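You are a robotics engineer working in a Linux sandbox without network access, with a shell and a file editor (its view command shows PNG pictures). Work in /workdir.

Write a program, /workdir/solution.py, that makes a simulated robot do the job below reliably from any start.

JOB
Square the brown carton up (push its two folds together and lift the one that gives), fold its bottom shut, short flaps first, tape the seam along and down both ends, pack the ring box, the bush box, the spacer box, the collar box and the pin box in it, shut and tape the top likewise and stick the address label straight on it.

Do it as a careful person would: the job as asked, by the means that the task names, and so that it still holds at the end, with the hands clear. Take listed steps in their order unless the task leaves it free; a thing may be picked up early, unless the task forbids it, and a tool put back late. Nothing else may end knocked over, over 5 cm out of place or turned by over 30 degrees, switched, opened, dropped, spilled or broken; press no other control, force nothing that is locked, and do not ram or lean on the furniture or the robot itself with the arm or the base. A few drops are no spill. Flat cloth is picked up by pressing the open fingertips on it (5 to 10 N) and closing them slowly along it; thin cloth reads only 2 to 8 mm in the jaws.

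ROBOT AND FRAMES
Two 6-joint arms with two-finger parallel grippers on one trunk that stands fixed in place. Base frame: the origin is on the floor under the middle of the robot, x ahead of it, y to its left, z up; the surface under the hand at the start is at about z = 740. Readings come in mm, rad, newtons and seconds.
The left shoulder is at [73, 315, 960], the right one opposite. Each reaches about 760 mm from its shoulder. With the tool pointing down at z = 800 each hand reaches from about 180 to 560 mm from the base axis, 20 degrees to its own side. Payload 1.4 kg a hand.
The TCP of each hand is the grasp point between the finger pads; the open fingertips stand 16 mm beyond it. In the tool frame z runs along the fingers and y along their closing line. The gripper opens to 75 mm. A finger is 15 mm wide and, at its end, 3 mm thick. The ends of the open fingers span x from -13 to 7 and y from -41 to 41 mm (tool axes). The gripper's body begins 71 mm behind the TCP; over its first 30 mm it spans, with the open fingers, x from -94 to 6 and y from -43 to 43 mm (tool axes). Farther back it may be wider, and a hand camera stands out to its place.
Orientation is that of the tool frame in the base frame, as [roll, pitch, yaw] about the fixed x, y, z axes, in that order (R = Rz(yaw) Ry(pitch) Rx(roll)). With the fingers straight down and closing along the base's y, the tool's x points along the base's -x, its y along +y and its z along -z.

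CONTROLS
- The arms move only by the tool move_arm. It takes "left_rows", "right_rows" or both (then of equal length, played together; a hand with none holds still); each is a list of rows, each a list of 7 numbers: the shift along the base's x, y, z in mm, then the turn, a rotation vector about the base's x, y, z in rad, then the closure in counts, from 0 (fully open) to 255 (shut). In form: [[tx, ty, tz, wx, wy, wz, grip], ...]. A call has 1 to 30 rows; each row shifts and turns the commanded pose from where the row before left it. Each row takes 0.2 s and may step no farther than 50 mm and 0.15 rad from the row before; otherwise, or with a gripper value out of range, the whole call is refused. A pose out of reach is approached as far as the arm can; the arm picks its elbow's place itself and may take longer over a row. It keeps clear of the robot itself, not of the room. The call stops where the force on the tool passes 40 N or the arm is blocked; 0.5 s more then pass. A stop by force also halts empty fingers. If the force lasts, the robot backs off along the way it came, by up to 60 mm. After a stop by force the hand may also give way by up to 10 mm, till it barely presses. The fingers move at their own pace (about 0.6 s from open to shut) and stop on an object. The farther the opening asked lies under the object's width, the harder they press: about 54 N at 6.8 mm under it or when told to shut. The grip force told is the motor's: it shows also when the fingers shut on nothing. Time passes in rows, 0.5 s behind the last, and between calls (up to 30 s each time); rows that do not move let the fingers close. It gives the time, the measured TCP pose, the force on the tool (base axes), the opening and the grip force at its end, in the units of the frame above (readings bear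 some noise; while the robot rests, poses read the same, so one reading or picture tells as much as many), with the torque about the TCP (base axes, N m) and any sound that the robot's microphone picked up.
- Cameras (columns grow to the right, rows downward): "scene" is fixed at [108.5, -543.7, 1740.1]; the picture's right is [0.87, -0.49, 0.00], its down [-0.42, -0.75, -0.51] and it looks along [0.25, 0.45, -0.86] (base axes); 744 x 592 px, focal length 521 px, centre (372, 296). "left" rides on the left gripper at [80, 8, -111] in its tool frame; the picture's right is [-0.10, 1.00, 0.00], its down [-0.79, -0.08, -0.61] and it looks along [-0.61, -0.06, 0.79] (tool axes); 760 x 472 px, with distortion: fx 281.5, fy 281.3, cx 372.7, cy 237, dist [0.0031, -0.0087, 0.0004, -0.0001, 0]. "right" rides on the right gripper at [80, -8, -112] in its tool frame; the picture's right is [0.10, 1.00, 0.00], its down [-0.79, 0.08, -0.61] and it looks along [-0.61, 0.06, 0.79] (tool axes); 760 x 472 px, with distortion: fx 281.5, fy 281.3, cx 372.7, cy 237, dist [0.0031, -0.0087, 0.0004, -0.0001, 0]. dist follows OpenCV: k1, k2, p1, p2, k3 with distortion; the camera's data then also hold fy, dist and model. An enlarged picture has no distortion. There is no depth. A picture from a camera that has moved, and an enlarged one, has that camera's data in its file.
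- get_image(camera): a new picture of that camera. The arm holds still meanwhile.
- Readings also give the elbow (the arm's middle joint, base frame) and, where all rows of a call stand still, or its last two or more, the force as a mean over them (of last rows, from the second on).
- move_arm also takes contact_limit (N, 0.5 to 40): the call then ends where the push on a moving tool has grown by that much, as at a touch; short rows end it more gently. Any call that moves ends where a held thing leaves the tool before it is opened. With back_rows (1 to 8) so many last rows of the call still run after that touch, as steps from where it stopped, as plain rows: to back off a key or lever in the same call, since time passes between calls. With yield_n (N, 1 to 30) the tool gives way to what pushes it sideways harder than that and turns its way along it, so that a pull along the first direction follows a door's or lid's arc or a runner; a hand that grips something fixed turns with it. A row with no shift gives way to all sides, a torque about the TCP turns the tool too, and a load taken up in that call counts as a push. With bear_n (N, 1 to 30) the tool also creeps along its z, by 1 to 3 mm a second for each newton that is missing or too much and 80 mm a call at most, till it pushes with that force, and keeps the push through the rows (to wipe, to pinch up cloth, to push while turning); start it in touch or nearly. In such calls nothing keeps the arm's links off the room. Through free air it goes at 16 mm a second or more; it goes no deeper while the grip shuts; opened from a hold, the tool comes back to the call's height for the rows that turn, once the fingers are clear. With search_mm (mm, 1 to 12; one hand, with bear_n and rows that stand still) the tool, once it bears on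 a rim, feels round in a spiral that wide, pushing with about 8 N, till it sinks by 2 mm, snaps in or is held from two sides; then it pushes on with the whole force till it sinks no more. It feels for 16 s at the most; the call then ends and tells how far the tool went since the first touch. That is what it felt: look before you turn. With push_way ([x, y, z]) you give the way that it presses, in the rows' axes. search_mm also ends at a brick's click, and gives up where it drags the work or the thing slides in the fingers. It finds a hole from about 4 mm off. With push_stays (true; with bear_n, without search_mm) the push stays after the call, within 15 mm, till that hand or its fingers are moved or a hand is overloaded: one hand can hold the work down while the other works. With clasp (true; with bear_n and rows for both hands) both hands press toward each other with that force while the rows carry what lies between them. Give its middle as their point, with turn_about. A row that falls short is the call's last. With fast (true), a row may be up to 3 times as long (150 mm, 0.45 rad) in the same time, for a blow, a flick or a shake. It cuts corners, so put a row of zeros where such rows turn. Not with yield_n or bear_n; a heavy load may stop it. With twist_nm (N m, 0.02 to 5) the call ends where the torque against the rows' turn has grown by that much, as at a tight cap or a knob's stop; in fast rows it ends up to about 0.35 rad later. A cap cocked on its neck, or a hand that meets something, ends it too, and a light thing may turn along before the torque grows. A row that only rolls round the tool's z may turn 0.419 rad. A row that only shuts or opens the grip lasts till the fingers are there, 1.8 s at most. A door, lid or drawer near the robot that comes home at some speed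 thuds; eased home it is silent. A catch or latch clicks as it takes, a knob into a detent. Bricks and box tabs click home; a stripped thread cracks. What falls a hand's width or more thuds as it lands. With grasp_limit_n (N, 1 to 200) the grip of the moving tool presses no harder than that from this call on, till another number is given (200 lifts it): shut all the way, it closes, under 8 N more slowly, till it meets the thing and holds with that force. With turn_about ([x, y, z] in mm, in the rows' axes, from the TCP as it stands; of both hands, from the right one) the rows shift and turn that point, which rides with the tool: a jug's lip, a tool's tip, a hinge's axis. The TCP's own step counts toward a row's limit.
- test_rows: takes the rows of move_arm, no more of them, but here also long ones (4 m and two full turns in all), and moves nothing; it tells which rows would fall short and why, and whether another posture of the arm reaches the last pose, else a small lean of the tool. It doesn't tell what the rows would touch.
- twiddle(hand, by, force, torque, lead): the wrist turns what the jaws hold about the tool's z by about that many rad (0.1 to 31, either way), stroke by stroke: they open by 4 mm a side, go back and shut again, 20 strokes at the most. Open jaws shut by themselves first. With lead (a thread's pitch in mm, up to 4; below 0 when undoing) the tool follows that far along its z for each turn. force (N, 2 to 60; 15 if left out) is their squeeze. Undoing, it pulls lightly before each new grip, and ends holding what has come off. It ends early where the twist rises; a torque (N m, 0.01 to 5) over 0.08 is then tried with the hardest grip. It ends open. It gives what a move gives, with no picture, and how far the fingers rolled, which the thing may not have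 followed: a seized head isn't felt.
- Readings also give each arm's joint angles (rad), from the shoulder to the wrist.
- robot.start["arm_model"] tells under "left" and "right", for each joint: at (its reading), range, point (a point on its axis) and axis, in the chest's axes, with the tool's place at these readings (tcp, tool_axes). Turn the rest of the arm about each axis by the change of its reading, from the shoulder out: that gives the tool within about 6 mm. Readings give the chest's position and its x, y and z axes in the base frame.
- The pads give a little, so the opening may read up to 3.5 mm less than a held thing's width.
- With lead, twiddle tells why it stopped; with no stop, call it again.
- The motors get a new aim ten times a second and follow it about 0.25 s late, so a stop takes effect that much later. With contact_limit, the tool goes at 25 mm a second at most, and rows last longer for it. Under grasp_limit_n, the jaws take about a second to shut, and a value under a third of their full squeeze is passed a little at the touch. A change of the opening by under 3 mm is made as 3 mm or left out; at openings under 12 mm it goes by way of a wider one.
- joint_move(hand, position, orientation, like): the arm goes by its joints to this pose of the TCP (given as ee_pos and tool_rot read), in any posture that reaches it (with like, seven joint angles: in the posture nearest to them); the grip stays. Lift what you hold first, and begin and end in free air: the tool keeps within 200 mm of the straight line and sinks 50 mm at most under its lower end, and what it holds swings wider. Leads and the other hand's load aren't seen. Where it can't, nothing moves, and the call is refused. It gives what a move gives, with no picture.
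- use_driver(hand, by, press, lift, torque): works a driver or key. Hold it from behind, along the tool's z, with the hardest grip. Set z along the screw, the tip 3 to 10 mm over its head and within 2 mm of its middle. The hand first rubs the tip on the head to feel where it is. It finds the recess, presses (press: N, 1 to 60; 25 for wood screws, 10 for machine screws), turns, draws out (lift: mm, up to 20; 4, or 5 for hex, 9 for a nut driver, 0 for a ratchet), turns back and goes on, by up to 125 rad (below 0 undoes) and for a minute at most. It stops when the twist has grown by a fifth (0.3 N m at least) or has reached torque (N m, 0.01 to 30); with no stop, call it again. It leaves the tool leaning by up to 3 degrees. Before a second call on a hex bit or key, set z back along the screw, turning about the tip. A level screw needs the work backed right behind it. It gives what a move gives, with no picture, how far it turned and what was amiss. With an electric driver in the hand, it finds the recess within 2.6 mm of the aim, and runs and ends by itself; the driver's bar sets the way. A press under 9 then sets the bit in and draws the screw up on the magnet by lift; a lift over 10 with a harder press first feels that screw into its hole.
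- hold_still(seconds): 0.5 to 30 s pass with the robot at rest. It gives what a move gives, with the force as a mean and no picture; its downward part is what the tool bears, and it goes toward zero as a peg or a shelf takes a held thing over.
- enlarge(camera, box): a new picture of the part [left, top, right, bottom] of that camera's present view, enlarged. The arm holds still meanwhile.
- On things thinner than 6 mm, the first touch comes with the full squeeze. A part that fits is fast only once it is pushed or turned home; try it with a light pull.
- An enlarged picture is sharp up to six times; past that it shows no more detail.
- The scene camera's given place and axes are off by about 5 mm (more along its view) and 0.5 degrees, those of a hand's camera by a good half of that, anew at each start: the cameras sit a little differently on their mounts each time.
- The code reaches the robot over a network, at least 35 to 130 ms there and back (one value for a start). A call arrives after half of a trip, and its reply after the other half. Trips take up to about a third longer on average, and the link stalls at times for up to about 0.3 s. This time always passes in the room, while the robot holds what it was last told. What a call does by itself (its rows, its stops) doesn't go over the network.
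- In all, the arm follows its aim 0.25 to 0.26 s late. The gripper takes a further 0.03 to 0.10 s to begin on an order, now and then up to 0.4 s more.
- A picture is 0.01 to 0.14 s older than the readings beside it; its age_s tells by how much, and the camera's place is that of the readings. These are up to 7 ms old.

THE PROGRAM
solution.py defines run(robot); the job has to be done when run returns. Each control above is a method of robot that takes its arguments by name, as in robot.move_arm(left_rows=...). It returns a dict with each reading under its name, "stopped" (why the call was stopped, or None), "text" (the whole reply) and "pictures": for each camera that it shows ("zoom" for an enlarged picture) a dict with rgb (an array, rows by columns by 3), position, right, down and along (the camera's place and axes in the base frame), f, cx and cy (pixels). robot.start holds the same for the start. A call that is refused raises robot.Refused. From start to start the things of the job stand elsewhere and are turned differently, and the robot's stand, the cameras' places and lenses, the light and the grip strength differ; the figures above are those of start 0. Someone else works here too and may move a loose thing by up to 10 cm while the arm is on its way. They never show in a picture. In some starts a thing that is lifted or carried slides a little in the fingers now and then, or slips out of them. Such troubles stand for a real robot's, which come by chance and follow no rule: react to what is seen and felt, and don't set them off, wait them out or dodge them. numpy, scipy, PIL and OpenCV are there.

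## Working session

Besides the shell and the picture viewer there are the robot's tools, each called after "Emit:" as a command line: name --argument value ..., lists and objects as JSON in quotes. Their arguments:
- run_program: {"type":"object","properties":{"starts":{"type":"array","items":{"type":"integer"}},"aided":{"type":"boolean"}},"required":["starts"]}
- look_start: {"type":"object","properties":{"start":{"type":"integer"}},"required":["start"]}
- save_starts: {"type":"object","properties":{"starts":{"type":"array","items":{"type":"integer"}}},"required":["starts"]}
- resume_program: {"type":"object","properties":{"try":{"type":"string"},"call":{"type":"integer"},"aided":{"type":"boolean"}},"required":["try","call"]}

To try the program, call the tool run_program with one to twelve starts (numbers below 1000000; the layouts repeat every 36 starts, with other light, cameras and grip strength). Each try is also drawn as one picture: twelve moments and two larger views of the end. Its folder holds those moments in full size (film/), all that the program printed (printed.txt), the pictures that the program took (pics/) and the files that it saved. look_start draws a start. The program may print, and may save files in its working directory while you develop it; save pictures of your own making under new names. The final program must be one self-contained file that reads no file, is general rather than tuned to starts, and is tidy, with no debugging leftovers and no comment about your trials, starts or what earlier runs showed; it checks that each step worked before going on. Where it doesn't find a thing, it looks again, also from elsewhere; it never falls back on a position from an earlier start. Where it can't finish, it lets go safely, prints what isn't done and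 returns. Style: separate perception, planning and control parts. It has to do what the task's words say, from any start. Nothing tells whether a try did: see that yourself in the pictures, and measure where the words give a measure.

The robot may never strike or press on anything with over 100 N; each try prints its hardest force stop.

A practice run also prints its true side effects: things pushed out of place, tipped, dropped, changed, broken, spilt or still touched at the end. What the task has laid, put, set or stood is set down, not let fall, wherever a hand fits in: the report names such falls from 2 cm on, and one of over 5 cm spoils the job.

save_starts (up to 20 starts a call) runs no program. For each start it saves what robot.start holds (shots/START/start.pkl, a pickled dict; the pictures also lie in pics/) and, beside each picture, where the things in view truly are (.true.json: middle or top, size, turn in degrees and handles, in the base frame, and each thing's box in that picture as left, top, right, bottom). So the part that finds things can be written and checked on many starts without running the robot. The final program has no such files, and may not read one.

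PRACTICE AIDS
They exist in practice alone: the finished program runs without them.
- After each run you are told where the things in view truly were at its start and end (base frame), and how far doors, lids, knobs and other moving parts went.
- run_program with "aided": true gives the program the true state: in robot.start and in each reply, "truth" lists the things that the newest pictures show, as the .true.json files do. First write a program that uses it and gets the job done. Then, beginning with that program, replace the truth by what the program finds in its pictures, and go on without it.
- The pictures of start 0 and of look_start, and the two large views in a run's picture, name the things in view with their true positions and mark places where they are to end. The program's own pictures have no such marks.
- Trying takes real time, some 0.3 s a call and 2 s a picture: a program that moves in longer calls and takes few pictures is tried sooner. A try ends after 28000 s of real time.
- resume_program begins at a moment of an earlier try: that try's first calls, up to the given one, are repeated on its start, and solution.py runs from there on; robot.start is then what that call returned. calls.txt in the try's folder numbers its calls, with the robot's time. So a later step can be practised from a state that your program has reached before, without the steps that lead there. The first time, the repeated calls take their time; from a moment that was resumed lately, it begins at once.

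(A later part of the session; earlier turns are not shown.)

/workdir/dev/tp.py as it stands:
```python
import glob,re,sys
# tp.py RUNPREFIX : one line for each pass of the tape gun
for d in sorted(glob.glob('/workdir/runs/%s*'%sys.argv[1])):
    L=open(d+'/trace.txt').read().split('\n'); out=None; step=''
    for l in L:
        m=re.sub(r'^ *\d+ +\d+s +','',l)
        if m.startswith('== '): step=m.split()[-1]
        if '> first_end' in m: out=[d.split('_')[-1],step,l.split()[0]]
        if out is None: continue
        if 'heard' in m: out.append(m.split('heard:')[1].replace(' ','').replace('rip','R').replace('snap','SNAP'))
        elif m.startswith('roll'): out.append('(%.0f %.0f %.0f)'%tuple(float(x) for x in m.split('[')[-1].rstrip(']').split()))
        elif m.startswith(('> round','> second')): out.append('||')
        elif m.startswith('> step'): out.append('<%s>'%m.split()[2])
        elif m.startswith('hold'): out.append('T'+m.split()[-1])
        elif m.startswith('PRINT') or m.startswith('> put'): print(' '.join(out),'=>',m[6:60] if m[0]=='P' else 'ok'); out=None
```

Emit:
run_program --starts '[176,178,179,182,187,198,192,199]' --aided true

```text
start 176: the program ran to its end; ended at 1439 s after 778 calls; force stops 0; side effects: none; picture: runs/100_start176/film.png
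truly, at the start (base frame, mm): brown carton middle [457.0, 115.0, 742.0], turned -80.0 degrees; ring box middle [369.0, 338.0, 760.0], turned 78.0 degrees; brown carton inside top [413.0, 107.0, 828.0], turned -80.0 degrees; bush box middle [352.0, 527.0, 757.0], turned 9.0 degrees; spacer box middle [490.0, 316.0, 755.0], turned 125.0 degrees; collar box middle [506.0, 460.0, 756.0], turned -123.0 degrees; pin box middle [564.0, -384.0, 754.0], turned 81.0 degrees; address label middle [634.0, 395.0, 815.0], turned -87.0 degrees; red tape gun middle [469.0, -253.0, 769.0], turned 5.0 degrees; brown carton left bottom flap middle [362.0, 133.0, 749.0], turned to 0.0 degrees (shut 90.0, open 0.0); brown carton left wall middle [450.0, 149.0, 749.0], turned to 2.0 degrees (shut 90.0, open 0.0); brown carton front bottom flap middle [364.0, 98.0, 742.0], turned to 0.0 degrees (shut 90.0, open 0.0); brown carton left top flap middle [539.0, 165.0, 749.0], turned to 0.0 degrees (shut 90.0, open 0.0); delivery note pad middle [530.0, 570.0, 746.0], turned -93.0 degrees; brown carton right bottom flap middle [404.0, -103.0, 745.0], turned to -0.0 degrees (shut 90.0, open 0.0); label feeder middle [660.0, 396.0, 777.0], turned -87.0 degrees
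truly, at the end (base frame, mm): brown carton middle [499.0, -4.0, 792.0], turned -57.0 degrees; address label middle [396.0, -83.0, 846.0], turned -147.0 degrees; delivery note pad middle [530.0, 570.0, 746.0], turned -93.0 degrees; twine spool middle [610.0, -470.0, 785.0], turned -90.0 degrees; label feeder middle [660.0, 396.0, 777.0], turned -86.0 degrees; red tape gun middle [466.0, -252.0, 769.0], turned 7.0 degrees
truly, parts that move: brown carton left bottom flap turns from 90 (shut) to 0 (open) degrees: 0 at the start, 0 to 169.6 on the way, 89.7 at the end; brown carton left wall turns from 90 (shut) to 0 (open) degrees: 2 at the start, 2 to 135 on the way, 88.8 at the end; brown carton front bottom flap turns from 90 (shut) to 0 (open) degrees: 0 at the start, -0.1 to 90.5 on the way, 90 at the end; brown carton left top flap turns from 90 (shut) to 0 (open) degrees: 0 at the start, -126.3 to 103 on the way, 89.8 at the end; brown carton right bottom flap turns from 90 (shut) to 0 (open) degrees: -0 at the start, -0 to 169.6 on the way, 89.9 at the end; brown carton front top flap turns from 90 (shut) to 0 (open) degrees: 0 at the start, -0.6 to 90.3 on the way, 90.1 at the end; brown carton back bottom flap turns from 90 (shut) to 0 (open) degrees: 0 at the start, 0 to 90.6 on the way, 90 at the end; brown carton back wall turns from 90 (shut) to 0 (open) degrees: 178 at the start, 45 to 178 on the way, 91.2 at the end
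All done.

start 178: the program ran to its end; ended at 1413 s after 779 calls; force stops 0; side effects: none; picture: runs/100_start178/film.png
truly, at the start (base frame, mm): brown carton middle [383.0, 13.0, 742.0], turned -76.0 degrees; ring box middle [312.0, 400.0, 760.0], turned -128.0 degrees; brown carton inside top [340.0, 2.0, 828.0], turned -76.0 degrees; bush box middle [447.0, 349.0, 757.0], turned 6.0 degrees; spacer box middle [452.0, 211.0, 755.0], turned 162.0 degrees; collar box middle [321.0, 222.0, 756.0], turned -32.0 degrees; pin box middle [411.0, -571.0, 754.0], turned 29.0 degrees; address label middle [578.0, 308.0, 815.0], turned -85.0 degrees; brown carton front bottom flap middle [292.0, -10.0, 742.0], turned to 0.0 degrees (shut 90.0, open 0.0); brown carton left bottom flap middle [288.0, 25.0, 749.0], turned to 0.0 degrees (shut 90.0, open 0.0); brown carton back bottom flap middle [334.0, -175.0, 752.0], turned to 0.0 degrees (shut 90.0, open 0.0); brown carton left wall middle [375.0, 47.0, 749.0], turned to 2.0 degrees (shut 90.0, open 0.0); brown carton right bottom flap middle [346.0, -208.0, 745.0], turned to -0.0 degrees (shut 90.0, open 0.0); brown carton back wall middle [425.0, -152.0, 752.0], turned to 178.0 degrees (shut 90.0, open 0.0); brown carton right wall middle [433.0, -186.0, 745.0], turned to 2.0 degrees (shut 90.0, open 0.0); brown carton left top flap middle [462.0, 69.0, 749.0], turned to 0.0 degrees (shut 90.0, open 0.0)
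truly, at the end (base frame, mm): brown carton middle [516.0, -46.0, 792.0], turned -56.0 degrees; address label middle [414.0, -122.0, 846.0], turned -147.0 degrees; twine spool middle [560.0, -570.0, 785.0], turned -90.0 degrees; delivery note pad middle [480.0, 470.0, 746.0], turned -93.0 degrees; red tape gun middle [508.0, -397.0, 769.0], turned -5.0 degrees; label feeder middle [604.0, 310.0, 777.0], turned -85.0 degrees; oiled paper roll middle [790.0, -450.0, 865.0], turned -90.0 degrees; brown carton right wall middle [514.0, -198.0, 792.0], turned to 87.7 degrees (shut 90.0, open 0.0); brown carton right top flap middle [488.0, -163.0, 838.0], turned to 91.2 degrees (shut 90.0, open 0.0)
truly, parts that move: brown carton front bottom flap turns from 90 (shut) to 0 (open) degrees: 0 at the start, -1.3 to 90.3 on the way, 90 at the end; brown carton left bottom flap turns from 90 (shut) to 0 (open) degrees: 0 at the start, 0 to 168.5 on the way, 89.7 at the end; brown carton back bottom flap turns from 90 (shut) to 0 (open) degrees: 0 at the start, -1.5 to 90.4 on the way, 90 at the end; brown carton left wall turns from 90 (shut) to 0 (open) degrees: 2 at the start, 2 to 135 on the way, 87.7 at the end; brown carton right bottom flap turns from 90 (shut) to 0 (open) degrees: -0 at the start, -0 to 168.7 on the way, 89.7 at the end; brown carton back wall turns from 90 (shut) to 0 (open) degrees: 178 at the start, 45 to 178 on the way, 92.3 at the end; brown carton right wall turns from 90 (shut) to 0 (open) degrees: 2 at the start, 2 to 135 on the way, 87.7 at the end; brown carton left top flap turns from 90 (shut) to 0 (open) degrees: 0 at the start, -124.6 to 99.5 on the way, 89.8 at the end
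All done.

start 179: the program ran to its end; ended at 1382 s after 755 calls; force stops 0; side effects: none; picture: runs/100_start179/film.png
truly, at the start (base frame, mm): brown carton middle [425.0, 135.0, 742.0], turned -90.0 degrees; ring box middle [285.0, 336.0, 760.0], turned -41.0 degrees; brown carton inside top [380.0, 135.0, 828.0], turned -90.0 degrees; bush box middle [304.0, 524.0, 757.0], turned 169.0 degrees; spacer box middle [477.0, 331.0, 755.0], turned 43.0 degrees; collar box middle [442.0, 440.0, 756.0], turned -84.0 degrees; pin box middle [380.0, -419.0, 754.0], turned 106.0 degrees; address label middle [575.0, 380.0, 815.0], turned -90.0 degrees; brown carton back bottom flap middle [331.0, -35.0, 752.0], turned to 0.0 degrees (shut 90.0, open 0.0); brown carton right bottom flap middle [335.0, -70.0, 745.0], turned to -0.0 degrees (shut 90.0, open 0.0); brown carton front bottom flap middle [331.0, 135.0, 742.0], turned to 0.0 degrees (shut 90.0, open 0.0); brown carton left bottom flap middle [335.0, 170.0, 749.0], turned to 0.0 degrees (shut 90.0, open 0.0); brown carton back wall middle [425.0, -35.0, 752.0], turned to 178.0 degrees (shut 90.0, open 0.0); brown carton left wall middle [425.0, 170.0, 749.0], turned to 2.0 degrees (shut 90.0, open 0.0); brown carton right wall middle [425.0, -70.0, 745.0], turned to 2.0 degrees (shut 90.0, open 0.0); brown carton left top flap middle [515.0, 170.0, 749.0], turned to 0.0 degrees (shut 90.0, open 0.0)
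truly, at the end (base frame, mm): brown carton middle [524.0, -20.0, 792.0], turned -69.0 degrees; address label middle [407.0, -72.0, 845.0], turned -159.0 degrees; delivery note pad middle [480.0, 570.0, 746.0], turned -93.0 degrees; twine spool middle [560.0, -470.0, 785.0], turned -90.0 degrees; label feeder middle [601.0, 380.0, 777.0], turned -90.0 degrees; red tape gun middle [445.0, -274.0, 769.0], turned 5.0 degrees; brown carton right wall middle [487.0, -167.0, 792.0], turned to 87.8 degrees (shut 90.0, open 0.0)
truly, parts that move: brown carton back bottom flap turns from 90 (shut) to 0 (open) degrees: 0 at the start, -1 to 90.3 on the way, 90 at the end; brown carton right bottom flap turns from 90 (shut) to 0 (open) degrees: -0 at the start, -0 to 169.8 on the way, 89.7 at the end; brown carton front bottom flap turns from 90 (shut) to 0 (open) degrees: 0 at the start, -0.9 to 90.3 on the way, 90 at the end; brown carton left bottom flap turns from 90 (shut) to 0 (open) degrees: 0 at the start, 0 to 169.9 on the way, 89.7 at the end; brown carton back wall turns from 90 (shut) to 0 (open) degrees: 178 at the start, 45 to 178 on the way, 92.2 at the end; brown carton left wall turns from 90 (shut) to 0 (open) degrees: 2 at the start, 2 to 135 on the way, 87.8 at the end; brown carton right wall turns from 90 (shut) to 0 (open) degrees: 2 at the start, 2 to 135 on the way, 87.8 at the end; brown carton left top flap turns from 90 (shut) to 0 (open) degrees: 0 at the start, -124.5 to 102.9 on the way, 89.8 at the end
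All done.

start 182: the program ran to its end; ended at 1464 s after 849 calls; force stops 0; side effects: none; picture: runs/100_start182/film.png
truly, at the start (base frame, mm): brown carton middle [464.0, -27.0, 742.0], turned -93.0 degrees; ring box middle [379.0, 353.0, 760.0], turned 102.0 degrees; brown carton inside top [420.0, -24.0, 828.0], turned -93.0 degrees; bush box middle [377.0, 196.0, 757.0], turned -134.0 degrees; spacer box middle [466.0, 216.0, 755.0], turned 0.0 degrees; collar box middle [528.0, 309.0, 756.0], turned 64.0 degrees; pin box middle [407.0, -626.0, 754.0], turned -5.0 degrees; address label middle [632.0, 243.0, 815.0], turned -83.0 degrees; brown carton back bottom flap middle [360.0, -191.0, 752.0], turned to 0.0 degrees (shut 90.0, open 0.0); brown carton front bottom flap middle [371.0, -21.0, 742.0], turned to 0.0 degrees (shut 90.0, open 0.0); brown carton back wall middle [454.0, -196.0, 752.0], turned to 178.0 degrees (shut 90.0, open 0.0); brown carton left bottom flap middle [377.0, 14.0, 749.0], turned to 0.0 degrees (shut 90.0, open 0.0); brown carton left wall middle [466.0, 8.0, 749.0], turned to 2.0 degrees (shut 90.0, open 0.0); brown carton back top flap middle [548.0, -202.0, 752.0], turned to 0.0 degrees (shut 90.0, open 0.0); brown carton front top flap middle [558.0, -32.0, 742.0], turned to 0.0 degrees (shut 90.0, open 0.0); brown carton left top flap middle [556.0, 3.0, 749.0], turned to 0.0 degrees (shut 90.0, open 0.0)
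truly, at the end (base frame, mm): brown carton middle [514.0, -24.0, 792.0], turned -56.0 degrees; address label middle [410.0, -102.0, 845.0], turned -146.0 degrees; twine spool middle [610.0, -620.0, 785.0], turned -90.0 degrees; red tape gun middle [561.0, -445.0, 769.0], turned -8.0 degrees; delivery note pad middle [530.0, 420.0, 746.0], turned -93.0 degrees
truly, parts that move: brown carton back bottom flap turns from 90 (shut) to 0 (open) degrees: 0 at the start, 0 to 90.3 on the way, 90 at the end; brown carton front bottom flap turns from 90 (shut) to 0 (open) degrees: 0 at the start, 0 to 90.3 on the way, 90 at the end; brown carton back wall turns from 90 (shut) to 0 (open) degrees: 178 at the start, 45 to 178 on the way, 90.1 at the end; brown carton left bottom flap turns from 90 (shut) to 0 (open) degrees: 0 at the start, 0 to 169.9 on the way, 89.7 at the end; brown carton left wall turns from 90 (shut) to 0 (open) degrees: 2 at the start, 2 to 135 on the way, 89.9 at the end; brown carton back top flap turns from 90 (shut) to 0 (open) degrees: 0 at the start, -0.4 to 90.4 on the way, 90.1 at the end; brown carton front top flap turns from 90 (shut) to 0 (open) degrees: 0 at the start, -1.4 to 90.3 on the way, 90.1 at the end; brown carton left top flap turns from 90 (shut) to 0 (open) degrees: 0 at the start, -124.4 to 102.6 on the way, 89.9 at the end
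All done.

start 187: the program ran to its end; ended at 1563 s after 830 calls; force stops 0; side effects: none; picture: runs/100_start187/film.png
truly, at the start (base frame, mm): brown carton middle [386.0, 57.0, 742.0], turned -79.0 degrees; ring box middle [406.0, 257.0, 760.0], turned 74.0 degrees; brown carton inside top [342.0, 48.0, 828.0], turned -79.0 degrees; bush box middle [515.0, 296.0, 757.0], turned -12.0 degrees; spacer box middle [355.0, 410.0, 755.0], turned -31.0 degrees; collar box middle [671.0, 191.0, 756.0], turned -45.0 degrees; pin box middle [460.0, -492.0, 754.0], turned -83.0 degrees; address label middle [624.0, 366.0, 815.0], turned -84.0 degrees; brown carton back bottom flap middle [327.0, -128.0, 752.0], turned to 0.0 degrees (shut 90.0, open 0.0); brown carton front bottom flap middle [294.0, 39.0, 742.0], turned to 0.0 degrees (shut 90.0, open 0.0); brown carton left bottom flap middle [291.0, 74.0, 749.0], turned to 0.0 degrees (shut 90.0, open 0.0); brown carton back wall middle [419.0, -110.0, 752.0], turned to 178.0 degrees (shut 90.0, open 0.0); brown carton left wall middle [379.0, 91.0, 749.0], turned to 2.0 degrees (shut 90.0, open 0.0); brown carton back top flap middle [511.0, -92.0, 752.0], turned to 0.0 degrees (shut 90.0, open 0.0); brown carton front top flap middle [478.0, 75.0, 742.0], turned to 0.0 degrees (shut 90.0, open 0.0); brown carton left top flap middle [468.0, 109.0, 749.0], turned to 0.0 degrees (shut 90.0, open 0.0)
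truly, at the end (base frame, mm): brown carton middle [507.0, -52.0, 792.0], turned -59.0 degrees; address label middle [396.0, -126.0, 845.0], turned -149.0 degrees; delivery note pad middle [530.0, 520.0, 746.0], turned -93.0 degrees; twine spool middle [610.0, -520.0, 785.0], turned -90.0 degrees; red tape gun middle [498.0, -324.0, 769.0], turned 15.0 degrees; label feeder middle [650.0, 369.0, 777.0], turned -84.0 degrees; brown carton right top flap middle [474.0, -165.0, 838.0], turned to 91.6 degrees (shut 90.0, open 0.0)
truly, parts that move: brown carton back bottom flap turns from 90 (shut) to 0 (open) degrees: 0 at the start, 0 to 90.4 on the way, 90 at the end; brown carton front bottom flap turns from 90 (shut) to 0 (open) degrees: 0 at the start, 0 to 90.3 on the way, 90 at the end; brown carton left bottom flap turns from 90 (shut) to 0 (open) degrees: 0 at the start, 0 to 170 on the way, 89.7 at the end; brown carton back wall turns from 90 (shut) to 0 (open) degrees: 178 at the start, 45 to 178 on the way, 90.1 at the end; brown carton left wall turns from 90 (shut) to 0 (open) degrees: 2 at the start, 2 to 135 on the way, 89.9 at the end; brown carton back top flap turns from 90 (shut) to 0 (open) degrees: 0 at the start, -0.2 to 90.4 on the way, 90.2 at the end; brown carton front top flap turns from 90 (shut) to 0 (open) degrees: 0 at the start, -1.4 to 90.3 on the way, 90.2 at the end; brown carton left top flap turns from 90 (shut) to 0 (open) degrees: 0 at the start, -125.9 to 103.1 on the way, 89.9 at the end
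tape the bottom: the tape snapped on the way
All done.

start 198: the program ran to its end; ended at 1385 s after 764 calls; force stops 0; side effects: none; picture: runs/100_start198/film.png
truly, at the start (base frame, mm): brown carton middle [442.0, 62.0, 742.0], turned -94.0 degrees; ring box middle [419.0, 287.0, 760.0], turned 177.0 degrees; brown carton inside top [397.0, 65.0, 828.0], turned -94.0 degrees; bush box middle [378.0, 390.0, 757.0], turned -138.0 degrees; spacer box middle [662.0, 208.0, 755.0], turned 53.0 degrees; collar box middle [538.0, 272.0, 756.0], turned -30.0 degrees; pin box middle [490.0, -479.0, 754.0], turned 179.0 degrees; address label middle [634.0, 328.0, 815.0], turned -93.0 degrees; brown carton back bottom flap middle [337.0, -101.0, 752.0], turned to 0.0 degrees (shut 90.0, open 0.0); brown carton back wall middle [430.0, -107.0, 752.0], turned to 178.0 degrees (shut 90.0, open 0.0); brown carton front bottom flap middle [348.0, 68.0, 742.0], turned to 0.0 degrees (shut 90.0, open 0.0); brown carton left bottom flap middle [354.0, 103.0, 749.0], turned to 0.0 degrees (shut 90.0, open 0.0); brown carton back top flap middle [524.0, -114.0, 752.0], turned to 0.0 degrees (shut 90.0, open 0.0); brown carton left wall middle [444.0, 97.0, 749.0], turned to 2.0 degrees (shut 90.0, open 0.0); brown carton front top flap middle [535.0, 56.0, 742.0], turned to 0.0 degrees (shut 90.0, open 0.0); delivery note pad middle [530.0, 520.0, 746.0], turned -93.0 degrees
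truly, at the end (base frame, mm): brown carton middle [527.0, -52.0, 792.0], turned -66.0 degrees; address label middle [410.0, -102.0, 846.0], turned -156.0 degrees; delivery note pad middle [530.0, 520.0, 746.0], turned -93.0 degrees; twine spool middle [610.0, -520.0, 785.0], turned -90.0 degrees; red tape gun middle [535.0, -285.0, 769.0], turned -10.0 degrees; label feeder middle [660.0, 326.0, 777.0], turned -93.0 degrees; brown carton right top flap middle [480.0, -159.0, 838.0], turned to 91.6 degrees (shut 90.0, open 0.0)
truly, parts that move: brown carton back bottom flap turns from 90 (shut) to 0 (open) degrees: 0 at the start, 0 to 90.3 on the way, 90 at the end; brown carton back wall turns from 90 (shut) to 0 (open) degrees: 178 at the start, 45 to 178 on the way, 89.7 at the end; brown carton front bottom flap turns from 90 (shut) to 0 (open) degrees: 0 at the start, 0 to 90.3 on the way, 90 at the end; brown carton left bottom flap turns from 90 (shut) to 0 (open) degrees: 0 at the start, 0 to 170 on the way, 89.7 at the end; brown carton back top flap turns from 90 (shut) to 0 (open) degrees: 0 at the start, -0.1 to 90.4 on the way, 90.1 at the end; brown carton left wall turns from 90 (shut) to 0 (open) degrees: 2 at the start, 2 to 135 on the way, 90.3 at the end; brown carton front top flap turns from 90 (shut) to 0 (open) degrees: 0 at the start, -0.4 to 90.3 on the way, 90.1 at the end; brown carton left top flap turns from 90 (shut) to 0 (open) degrees: 0 at the start, -126.4 to 102.5 on the way, 89.9 at the end
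All done.

start 192: the program ran to its end; ended at 1526 s after 848 calls; force stops 0; side effects: none; picture: runs/100_start192/film.png
truly, at the start (base frame, mm): brown carton middle [475.0, 135.0, 742.0], turned -90.0 degrees; ring box middle [346.0, 506.0, 760.0], turned 94.0 degrees; brown carton inside top [430.0, 135.0, 828.0], turned -90.0 degrees; bush box middle [397.0, 334.0, 757.0], turned 172.0 degrees; spacer box middle [502.0, 288.0, 755.0], turned -98.0 degrees; collar box middle [483.0, 367.0, 756.0], turned -8.0 degrees; pin box middle [443.0, -461.0, 754.0], turned -5.0 degrees; address label middle [625.0, 380.0, 815.0], turned -90.0 degrees; brown carton back bottom flap middle [381.0, -35.0, 752.0], turned to 0.0 degrees (shut 90.0, open 0.0); brown carton right bottom flap middle [385.0, -70.0, 745.0], turned to -0.0 degrees (shut 90.0, open 0.0); brown carton front bottom flap middle [381.0, 135.0, 742.0], turned to 0.0 degrees (shut 90.0, open 0.0); brown carton left bottom flap middle [385.0, 170.0, 749.0], turned to 0.0 degrees (shut 90.0, open 0.0); brown carton back wall middle [475.0, -35.0, 752.0], turned to 178.0 degrees (shut 90.0, open 0.0); brown carton left wall middle [475.0, 170.0, 749.0], turned to 2.0 degrees (shut 90.0, open 0.0); brown carton back top flap middle [569.0, -35.0, 752.0], turned to 0.0 degrees (shut 90.0, open 0.0); brown carton front top flap middle [569.0, 135.0, 742.0], turned to 0.0 degrees (shut 90.0, open 0.0)
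truly, at the end (base frame, mm): brown carton middle [508.0, -21.0, 792.0], turned -58.0 degrees; address label middle [399.0, -93.0, 845.0], turned -148.0 degrees; delivery note pad middle [530.0, 570.0, 746.0], turned -93.0 degrees; twine spool middle [610.0, -470.0, 785.0], turned -90.0 degrees; label feeder middle [651.0, 380.0, 777.0], turned -90.0 degrees; red tape gun middle [489.0, -275.0, 769.0], turned 8.0 degrees
truly, parts that move: brown carton back bottom flap turns from 90 (shut) to 0 (open) degrees: 0 at the start, 0 to 90.5 on the way, 90 at the end; brown carton right bottom flap turns from 90 (shut) to 0 (open) degrees: -0 at the start, -0 to 169.6 on the way, 89.8 at the end; brown carton front bottom flap turns from 90 (shut) to 0 (open) degrees: 0 at the start, 0 to 90.4 on the way, 90 at the end; brown carton left bottom flap turns from 90 (shut) to 0 (open) degrees: 0 at the start, 0 to 170.5 on the way, 89.7 at the end; brown carton back wall turns from 90 (shut) to 0 (open) degrees: 178 at the start, 45 to 178 on the way, 89.9 at the end; brown carton left wall turns from 90 (shut) to 0 (open) degrees: 2 at the start, 2 to 135 on the way, 90.1 at the end; brown carton back top flap turns from 90 (shut) to 0 (open) degrees: 0 at the start, -0.2 to 90.4 on the way, 90.1 at the end; brown carton front top flap turns from 90 (shut) to 0 (open) degrees: 0 at the start, -1.5 to 90.3 on the way, 90.1 at the end
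All done.

start 199: the program ran to its end; ended at 1540 s after 826 calls; force stops 0; side effects: none; picture: runs/100_start199/film.png
truly, at the start (base frame, mm): brown carton middle [418.0, 97.0, 742.0], turned -82.0 degrees; ring box middle [338.0, 322.0, 760.0], turned 149.0 degrees; brown carton inside top [374.0, 91.0, 828.0], turned -82.0 degrees; bush box middle [379.0, 465.0, 757.0], turned -93.0 degrees; spacer box middle [509.0, 288.0, 755.0], turned 125.0 degrees; collar box middle [536.0, 394.0, 756.0], turned -154.0 degrees; pin box middle [352.0, -443.0, 754.0], turned 99.0 degrees; address label middle [627.0, 302.0, 815.0], turned -93.0 degrees; brown carton back bottom flap middle [348.0, -84.0, 752.0], turned to 0.0 degrees (shut 90.0, open 0.0); brown carton front bottom flap middle [325.0, 84.0, 742.0], turned to 0.0 degrees (shut 90.0, open 0.0); brown carton right bottom flap middle [357.0, -118.0, 745.0], turned to -0.0 degrees (shut 90.0, open 0.0); brown carton left bottom flap middle [324.0, 120.0, 749.0], turned to 0.0 degrees (shut 90.0, open 0.0); brown carton back wall middle [441.0, -71.0, 752.0], turned to 178.0 degrees (shut 90.0, open 0.0); brown carton right wall middle [446.0, -106.0, 745.0], turned to 2.0 degrees (shut 90.0, open 0.0); brown carton left wall middle [413.0, 132.0, 749.0], turned to 2.0 degrees (shut 90.0, open 0.0); brown carton left top flap middle [502.0, 145.0, 749.0], turned to 0.0 degrees (shut 90.0, open 0.0)
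truly, at the end (base frame, mm): brown carton middle [514.0, -39.0, 792.0], turned -56.0 degrees; address label middle [414.0, -119.0, 845.0], turned -146.0 degrees; delivery note pad middle [530.0, 520.0, 746.0], turned -93.0 degrees; twine spool middle [610.0, -520.0, 785.0], turned -90.0 degrees; red tape gun middle [518.0, -285.0, 769.0], turned 12.0 degrees; brown carton right wall middle [513.0, -191.0, 792.0], turned to 87.7 degrees (shut 90.0, open 0.0); label feeder middle [653.0, 300.0, 777.0], turned -93.0 degrees; brown carton right top flap middle [487.0, -157.0, 838.0], turned to 91.1 degrees (shut 90.0, open 0.0)
truly, parts that move: brown carton back bottom flap turns from 90 (shut) to 0 (open) degrees: 0 at the start, 0 to 90.3 on the way, 90 at the end; brown carton front bottom flap turns from 90 (shut) to 0 (open) degrees: 0 at the start, 0 to 90.3 on the way, 90 at the end; brown carton right bottom flap turns from 90 (shut) to 0 (open) degrees: -0 at the start, -0 to 169.6 on the way, 89.7 at the end; brown carton left bottom flap turns from 90 (shut) to 0 (open) degrees: 0 at the start, 0 to 169.2 on the way, 89.7 at the end; brown carton back wall turns from 90 (shut) to 0 (open) degrees: 178 at the start, 45 to 178 on the way, 92.3 at the end; brown carton right wall turns from 90 (shut) to 0 (open) degrees: 2 at the start, 2 to 135 on the way, 87.7 at the end; brown carton left wall turns from 90 (shut) to 0 (open) degrees: 2 at the start, 2 to 135 on the way, 87.7 at the end; brown carton left top flap turns from 90 (shut) to 0 (open) degrees: 0 at the start, -125.1 to 102.5 on the way, 89.9 at the end
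tape the bottom: stopped in row 5 (right hand): the held thing left the tool; the commanded pose is now the measured one
tape the bottom: the tape gun has shifted in the fingers
All done.
```

```bash
cd /workdir; python3 dev/tp.py 100 | cut -c1-340; ls runs/100_start187 runs/100_start187/film; cat runs/100_start187/printed.txt
```

```text
start176 bottom 284 R (-133 0 -50) (-135 -1 -52) (-135 -1 -52) R (-133 0 -16) (-136 2 -10) || (-110 0 21) R (-106 0 11) (-107 -1 12) (-108 -1 12) R,R (-47 -1 6) R,R,R,R (99 -0 6) || (146 2 -16) (142 -1 -15) (134 2 -15) (134 2 -15) R (131 1 -15) R (129 3 -48) (137 4 -53) SNAP (202 0 60) => ok
start176 top 595 (-133 -0 -52) R (-134 -1 -52) (-134 -2 -52) R (-134 -2 -14) (-136 3 -13) || (-110 -2 21) R (-108 -2 11) (-109 -3 11) (-109 -3 12) R,R (-47 -2 5) R,R,R,R (97 0 5) || (146 1 -14) (140 -1 -14) (135 -0 -13) (135 -1 -13) R (133 -1 -13) R (133 2 -50) (139 3 -52) SNAP (203 -1 62) => ok
start178 bottom 296 (-132 -0 -56) R (-136 -2 -57) (-133 -2 -57) R (-133 -0 -17) (-137 -0 -13) || (-106 -0 17) R (-105 -2 7) (-105 -2 7) (-106 -3 6) R,R (-48 -8 7) R,R,R,R (101 -5 8) || R (146 -1 -20) (141 -2 -20) (131 0 -17) (133 1 -17) R (133 0 -18) R (131 1 -54) (138 -0 -56) SNAP (201 -2 57) => ok
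start178 top 636 (-134 -4 -55) R (-134 -2 -55) (-133 -2 -56) R (-132 -0 -22) (-136 0 -18) || (-106 -3 16) R (-106 -0 4) (-106 0 2) (-107 -0 3) R,R (-48 -7 7) R,R,R,R (99 -7 9) || R (145 -2 -18) (139 -3 -19) (132 -0 -17) R (134 -1 -17) (134 -0 -18) R,SNAP,R (134 -0 -56) (137 -1 -52) SNAP (202 -2 56) => ok
start179 bottom 260 (-135 1 -54) (-136 -0 -55) (-132 0 -55) R (-131 1 -16) (-136 1 -15) || (-106 1 20) R (-104 -2 16) (-105 -2 14) (-105 -2 15) R,R (-46 -2 8) R,R,R,R (103 -1 8) || R (150 1 -19) (142 1 -14) (137 1 -15) (134 1 -16) R (130 3 -15) R (129 5 -54) (141 5 -58) SNAP (203 1 55) => ok
start179 top 584 (-134 2 -57) R (-134 1 -56) (-134 1 -57) SNAP,R (-132 2 -16) (-136 3 -16) || (-106 0 17) R (-106 -3 10) (-106 -3 10) (-107 -4 10) R,R (-44 -3 7) R,R,R,R (102 -2 7) || (148 2 -18) (142 1 -19) (131 3 -17) (134 3 -16) R (134 3 -17) R,SNAP,R (134 2 -56) (140 3 -52) SNAP (204 1 57) => ok
start182 bottom 375 (-135 2 -55) (-135 1 -56) (-133 1 -56) R (-132 2 -20) (-137 1 -16) || (-105 1 17) R (-106 -0 8) (-107 -0 7) (-108 -0 7) R,R (-48 -3 7) R,R,R,R (101 -2 7) || (148 1 -20) (140 0 -18) (131 3 -17) R (134 3 -18) (134 3 -18) R (134 1 -54) (140 2 -53) SNAP (202 2 56) => ok
start182 top 712 R (-134 2 -55) (-134 1 -56) (-134 1 -56) SNAP,R (-133 3 -18) (-136 4 -16) || (-105 1 17) R (-105 -3 9) (-105 -3 8) (-106 -2 8) R,R (-44 -3 7) R R,R,R,R (102 -4 9) || (148 1 -18) (140 1 -16) (133 2 -17) (134 2 -18) (134 2 -18) R (134 1 -52) (142 2 -55) SNAP (204 0 56) => ok
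start187 bottom 289 (-136 -0 -54) R (-134 -0 -54) (-135 -1 -54) R (-132 1 -17) (-136 3 -14) || (-108 -1 19) R (-107 -0 7) (-107 -1 8) (-107 -1 8) R (-47 -4 6) SNAP,R,R,R,R (100 -2 7) || (146 0 -17) (141 -2 -15) (134 0 -15) (134 0 -14) R (130 0 -14) R (127 2 -48) (139 4 -54) SNAP (202 0 59) => tape the bottom: the tape snapped on the way
start187 bottom 378 (-135 -1 -54) R (-135 -1 -54) (-134 -0 -54) R (-133 0 -18) (-136 2 -11) || (-108 -1 19) R (-106 -1 8) R (-106 -2 9) (-106 -2 9) R,R (-46 -4 6) R,R,R,R (102 -2 7) || (147 0 -17) (141 -2 -15) (132 0 -14) (134 -0 -14) R (134 -0 -14) R (133 1 -50) (139 2 -54) SNAP (204 -1 59) => ok
start187 top 696 (-136 0 -55) R (-134 -1 -56) (-133 -1 -56) SNAP,R,R (-133 0 -18) (-135 3 -15) || (-109 -0 18) (-105 -1 9) R (-106 -2 8) (-106 -3 9) R,R (-43 -3 6) R R,R,R,R (102 -2 6) || (149 0 -17) (142 -1 -14) (134 -1 -15) (134 -0 -15) R (134 -1 -15) R,SNAP,R (133 2 -54) (140 2 -55) SNAP (203 -0 56) => ok
start192 bottom 289 R (-134 1 -52) (-135 0 -53) (-134 -0 -53) R (-133 2 -18) (-136 1 -10) || (-108 2 19) R (-108 2 6) (-108 1 5) (-109 1 6) R,R (-50 -1 6) R,R,R,R (98 1 6) || R (146 2 -16) (140 1 -16) (133 3 -14) R (134 3 -14) (132 3 -13) R (129 4 -51) (138 4 -55) SNAP (202 2 60) => ok
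start192 top 651 (-134 4 -55) R (-135 2 -55) (-134 2 -55) R (-134 4 -19) (-135 4 -15) || (-111 0 21) R (-111 4 3) (-111 4 3) (-112 4 4) R,R (-52 -1 5) R,R,R,R (97 2 5) || R (143 2 -16) (138 1 -14) (132 2 -15) R (134 2 -15) (134 1 -15) R (133 -0 -50) (137 5 -52) SNAP (201 1 58) => ok
start198 bottom 302 (-137 0 -52) (-135 -0 -53) (-135 -0 -53) R (-134 0 -19) (-138 2 -10) || (-112 -0 20) R (-112 -2 12) (-112 -3 12) (-112 -3 12) R,R (-51 -5 7) R,R,R,R (96 -1 7) || (142 2 -17) (136 -1 -12) (135 -2 -14) (134 -0 -15) R (128 4 -12) R (128 4 -53) (137 4 -55) SNAP (200 -1 59) => ok
start198 top 615 (-137 -0 -54) R (-134 -0 -55) (-134 -0 -54) SNAP,R (-134 2 -18) R (-137 0 -10) || (-110 -1 19) R (-108 -3 13) (-108 -4 12) (-109 -5 12) R,R (-46 -5 7) R,R,R,R (102 -2 7) || (147 1 -16) (141 -0 -15) (137 -1 -17) (133 0 -17) R (134 0 -17) R (134 3 -51) (139 3 -55) SNAP (204 1 58) => ok
start199 bottom 355 (-131 -0 -52) R (-135 -0 -52) (-134 -1 -52) R (-132 -1 -16) (-137 -1 -8) || (-108 -1 18) R (-107 -2 9) (-106 -2 9) (-108 -2 8) R,R (-46 -3 6) R,R,R,R,R (100 -0 5) || (145 -0 -14) (140 -3 -15) (130 -1 -12) R (134 0 -12) (133 -0 -13) R (131 2 -51) (139 3 -52) SNAP (201 -1 58) => ok
start199 top 681 (-134 0 -57) R (-134 -1 -57) (-134 -1 -56) SNAP,R (-133 1 -18) (-136 -0 -12) || (-110 -2 20) R (-110 -2 8) (-111 -2 9) (-112 -4 8) R,R (-50 -5 7) R,R,R,R (100 -3 8) || R (144 0 -16) (138 -1 -15) (134 -1 -18) (134 -2 -17) R (134 -1 -18) R (134 1 -51) (139 2 -54) SNAP (202 -0 57) => ok
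runs/100_start187:
calls.txt
film
film.png
log.pkl
pics
printed.txt
solution.py
trace.txt

runs/100_start187/film:
00_0s.png
01_41s.png
02_131s.png
03_188s.png
04_263s.png
05_368s.png
06_562s.png
07_784s.png
08_973s.png
09_1139s.png
10_1404s.png
11_1563s.png
tape the bottom: the tape snapped on the way
All done.
```

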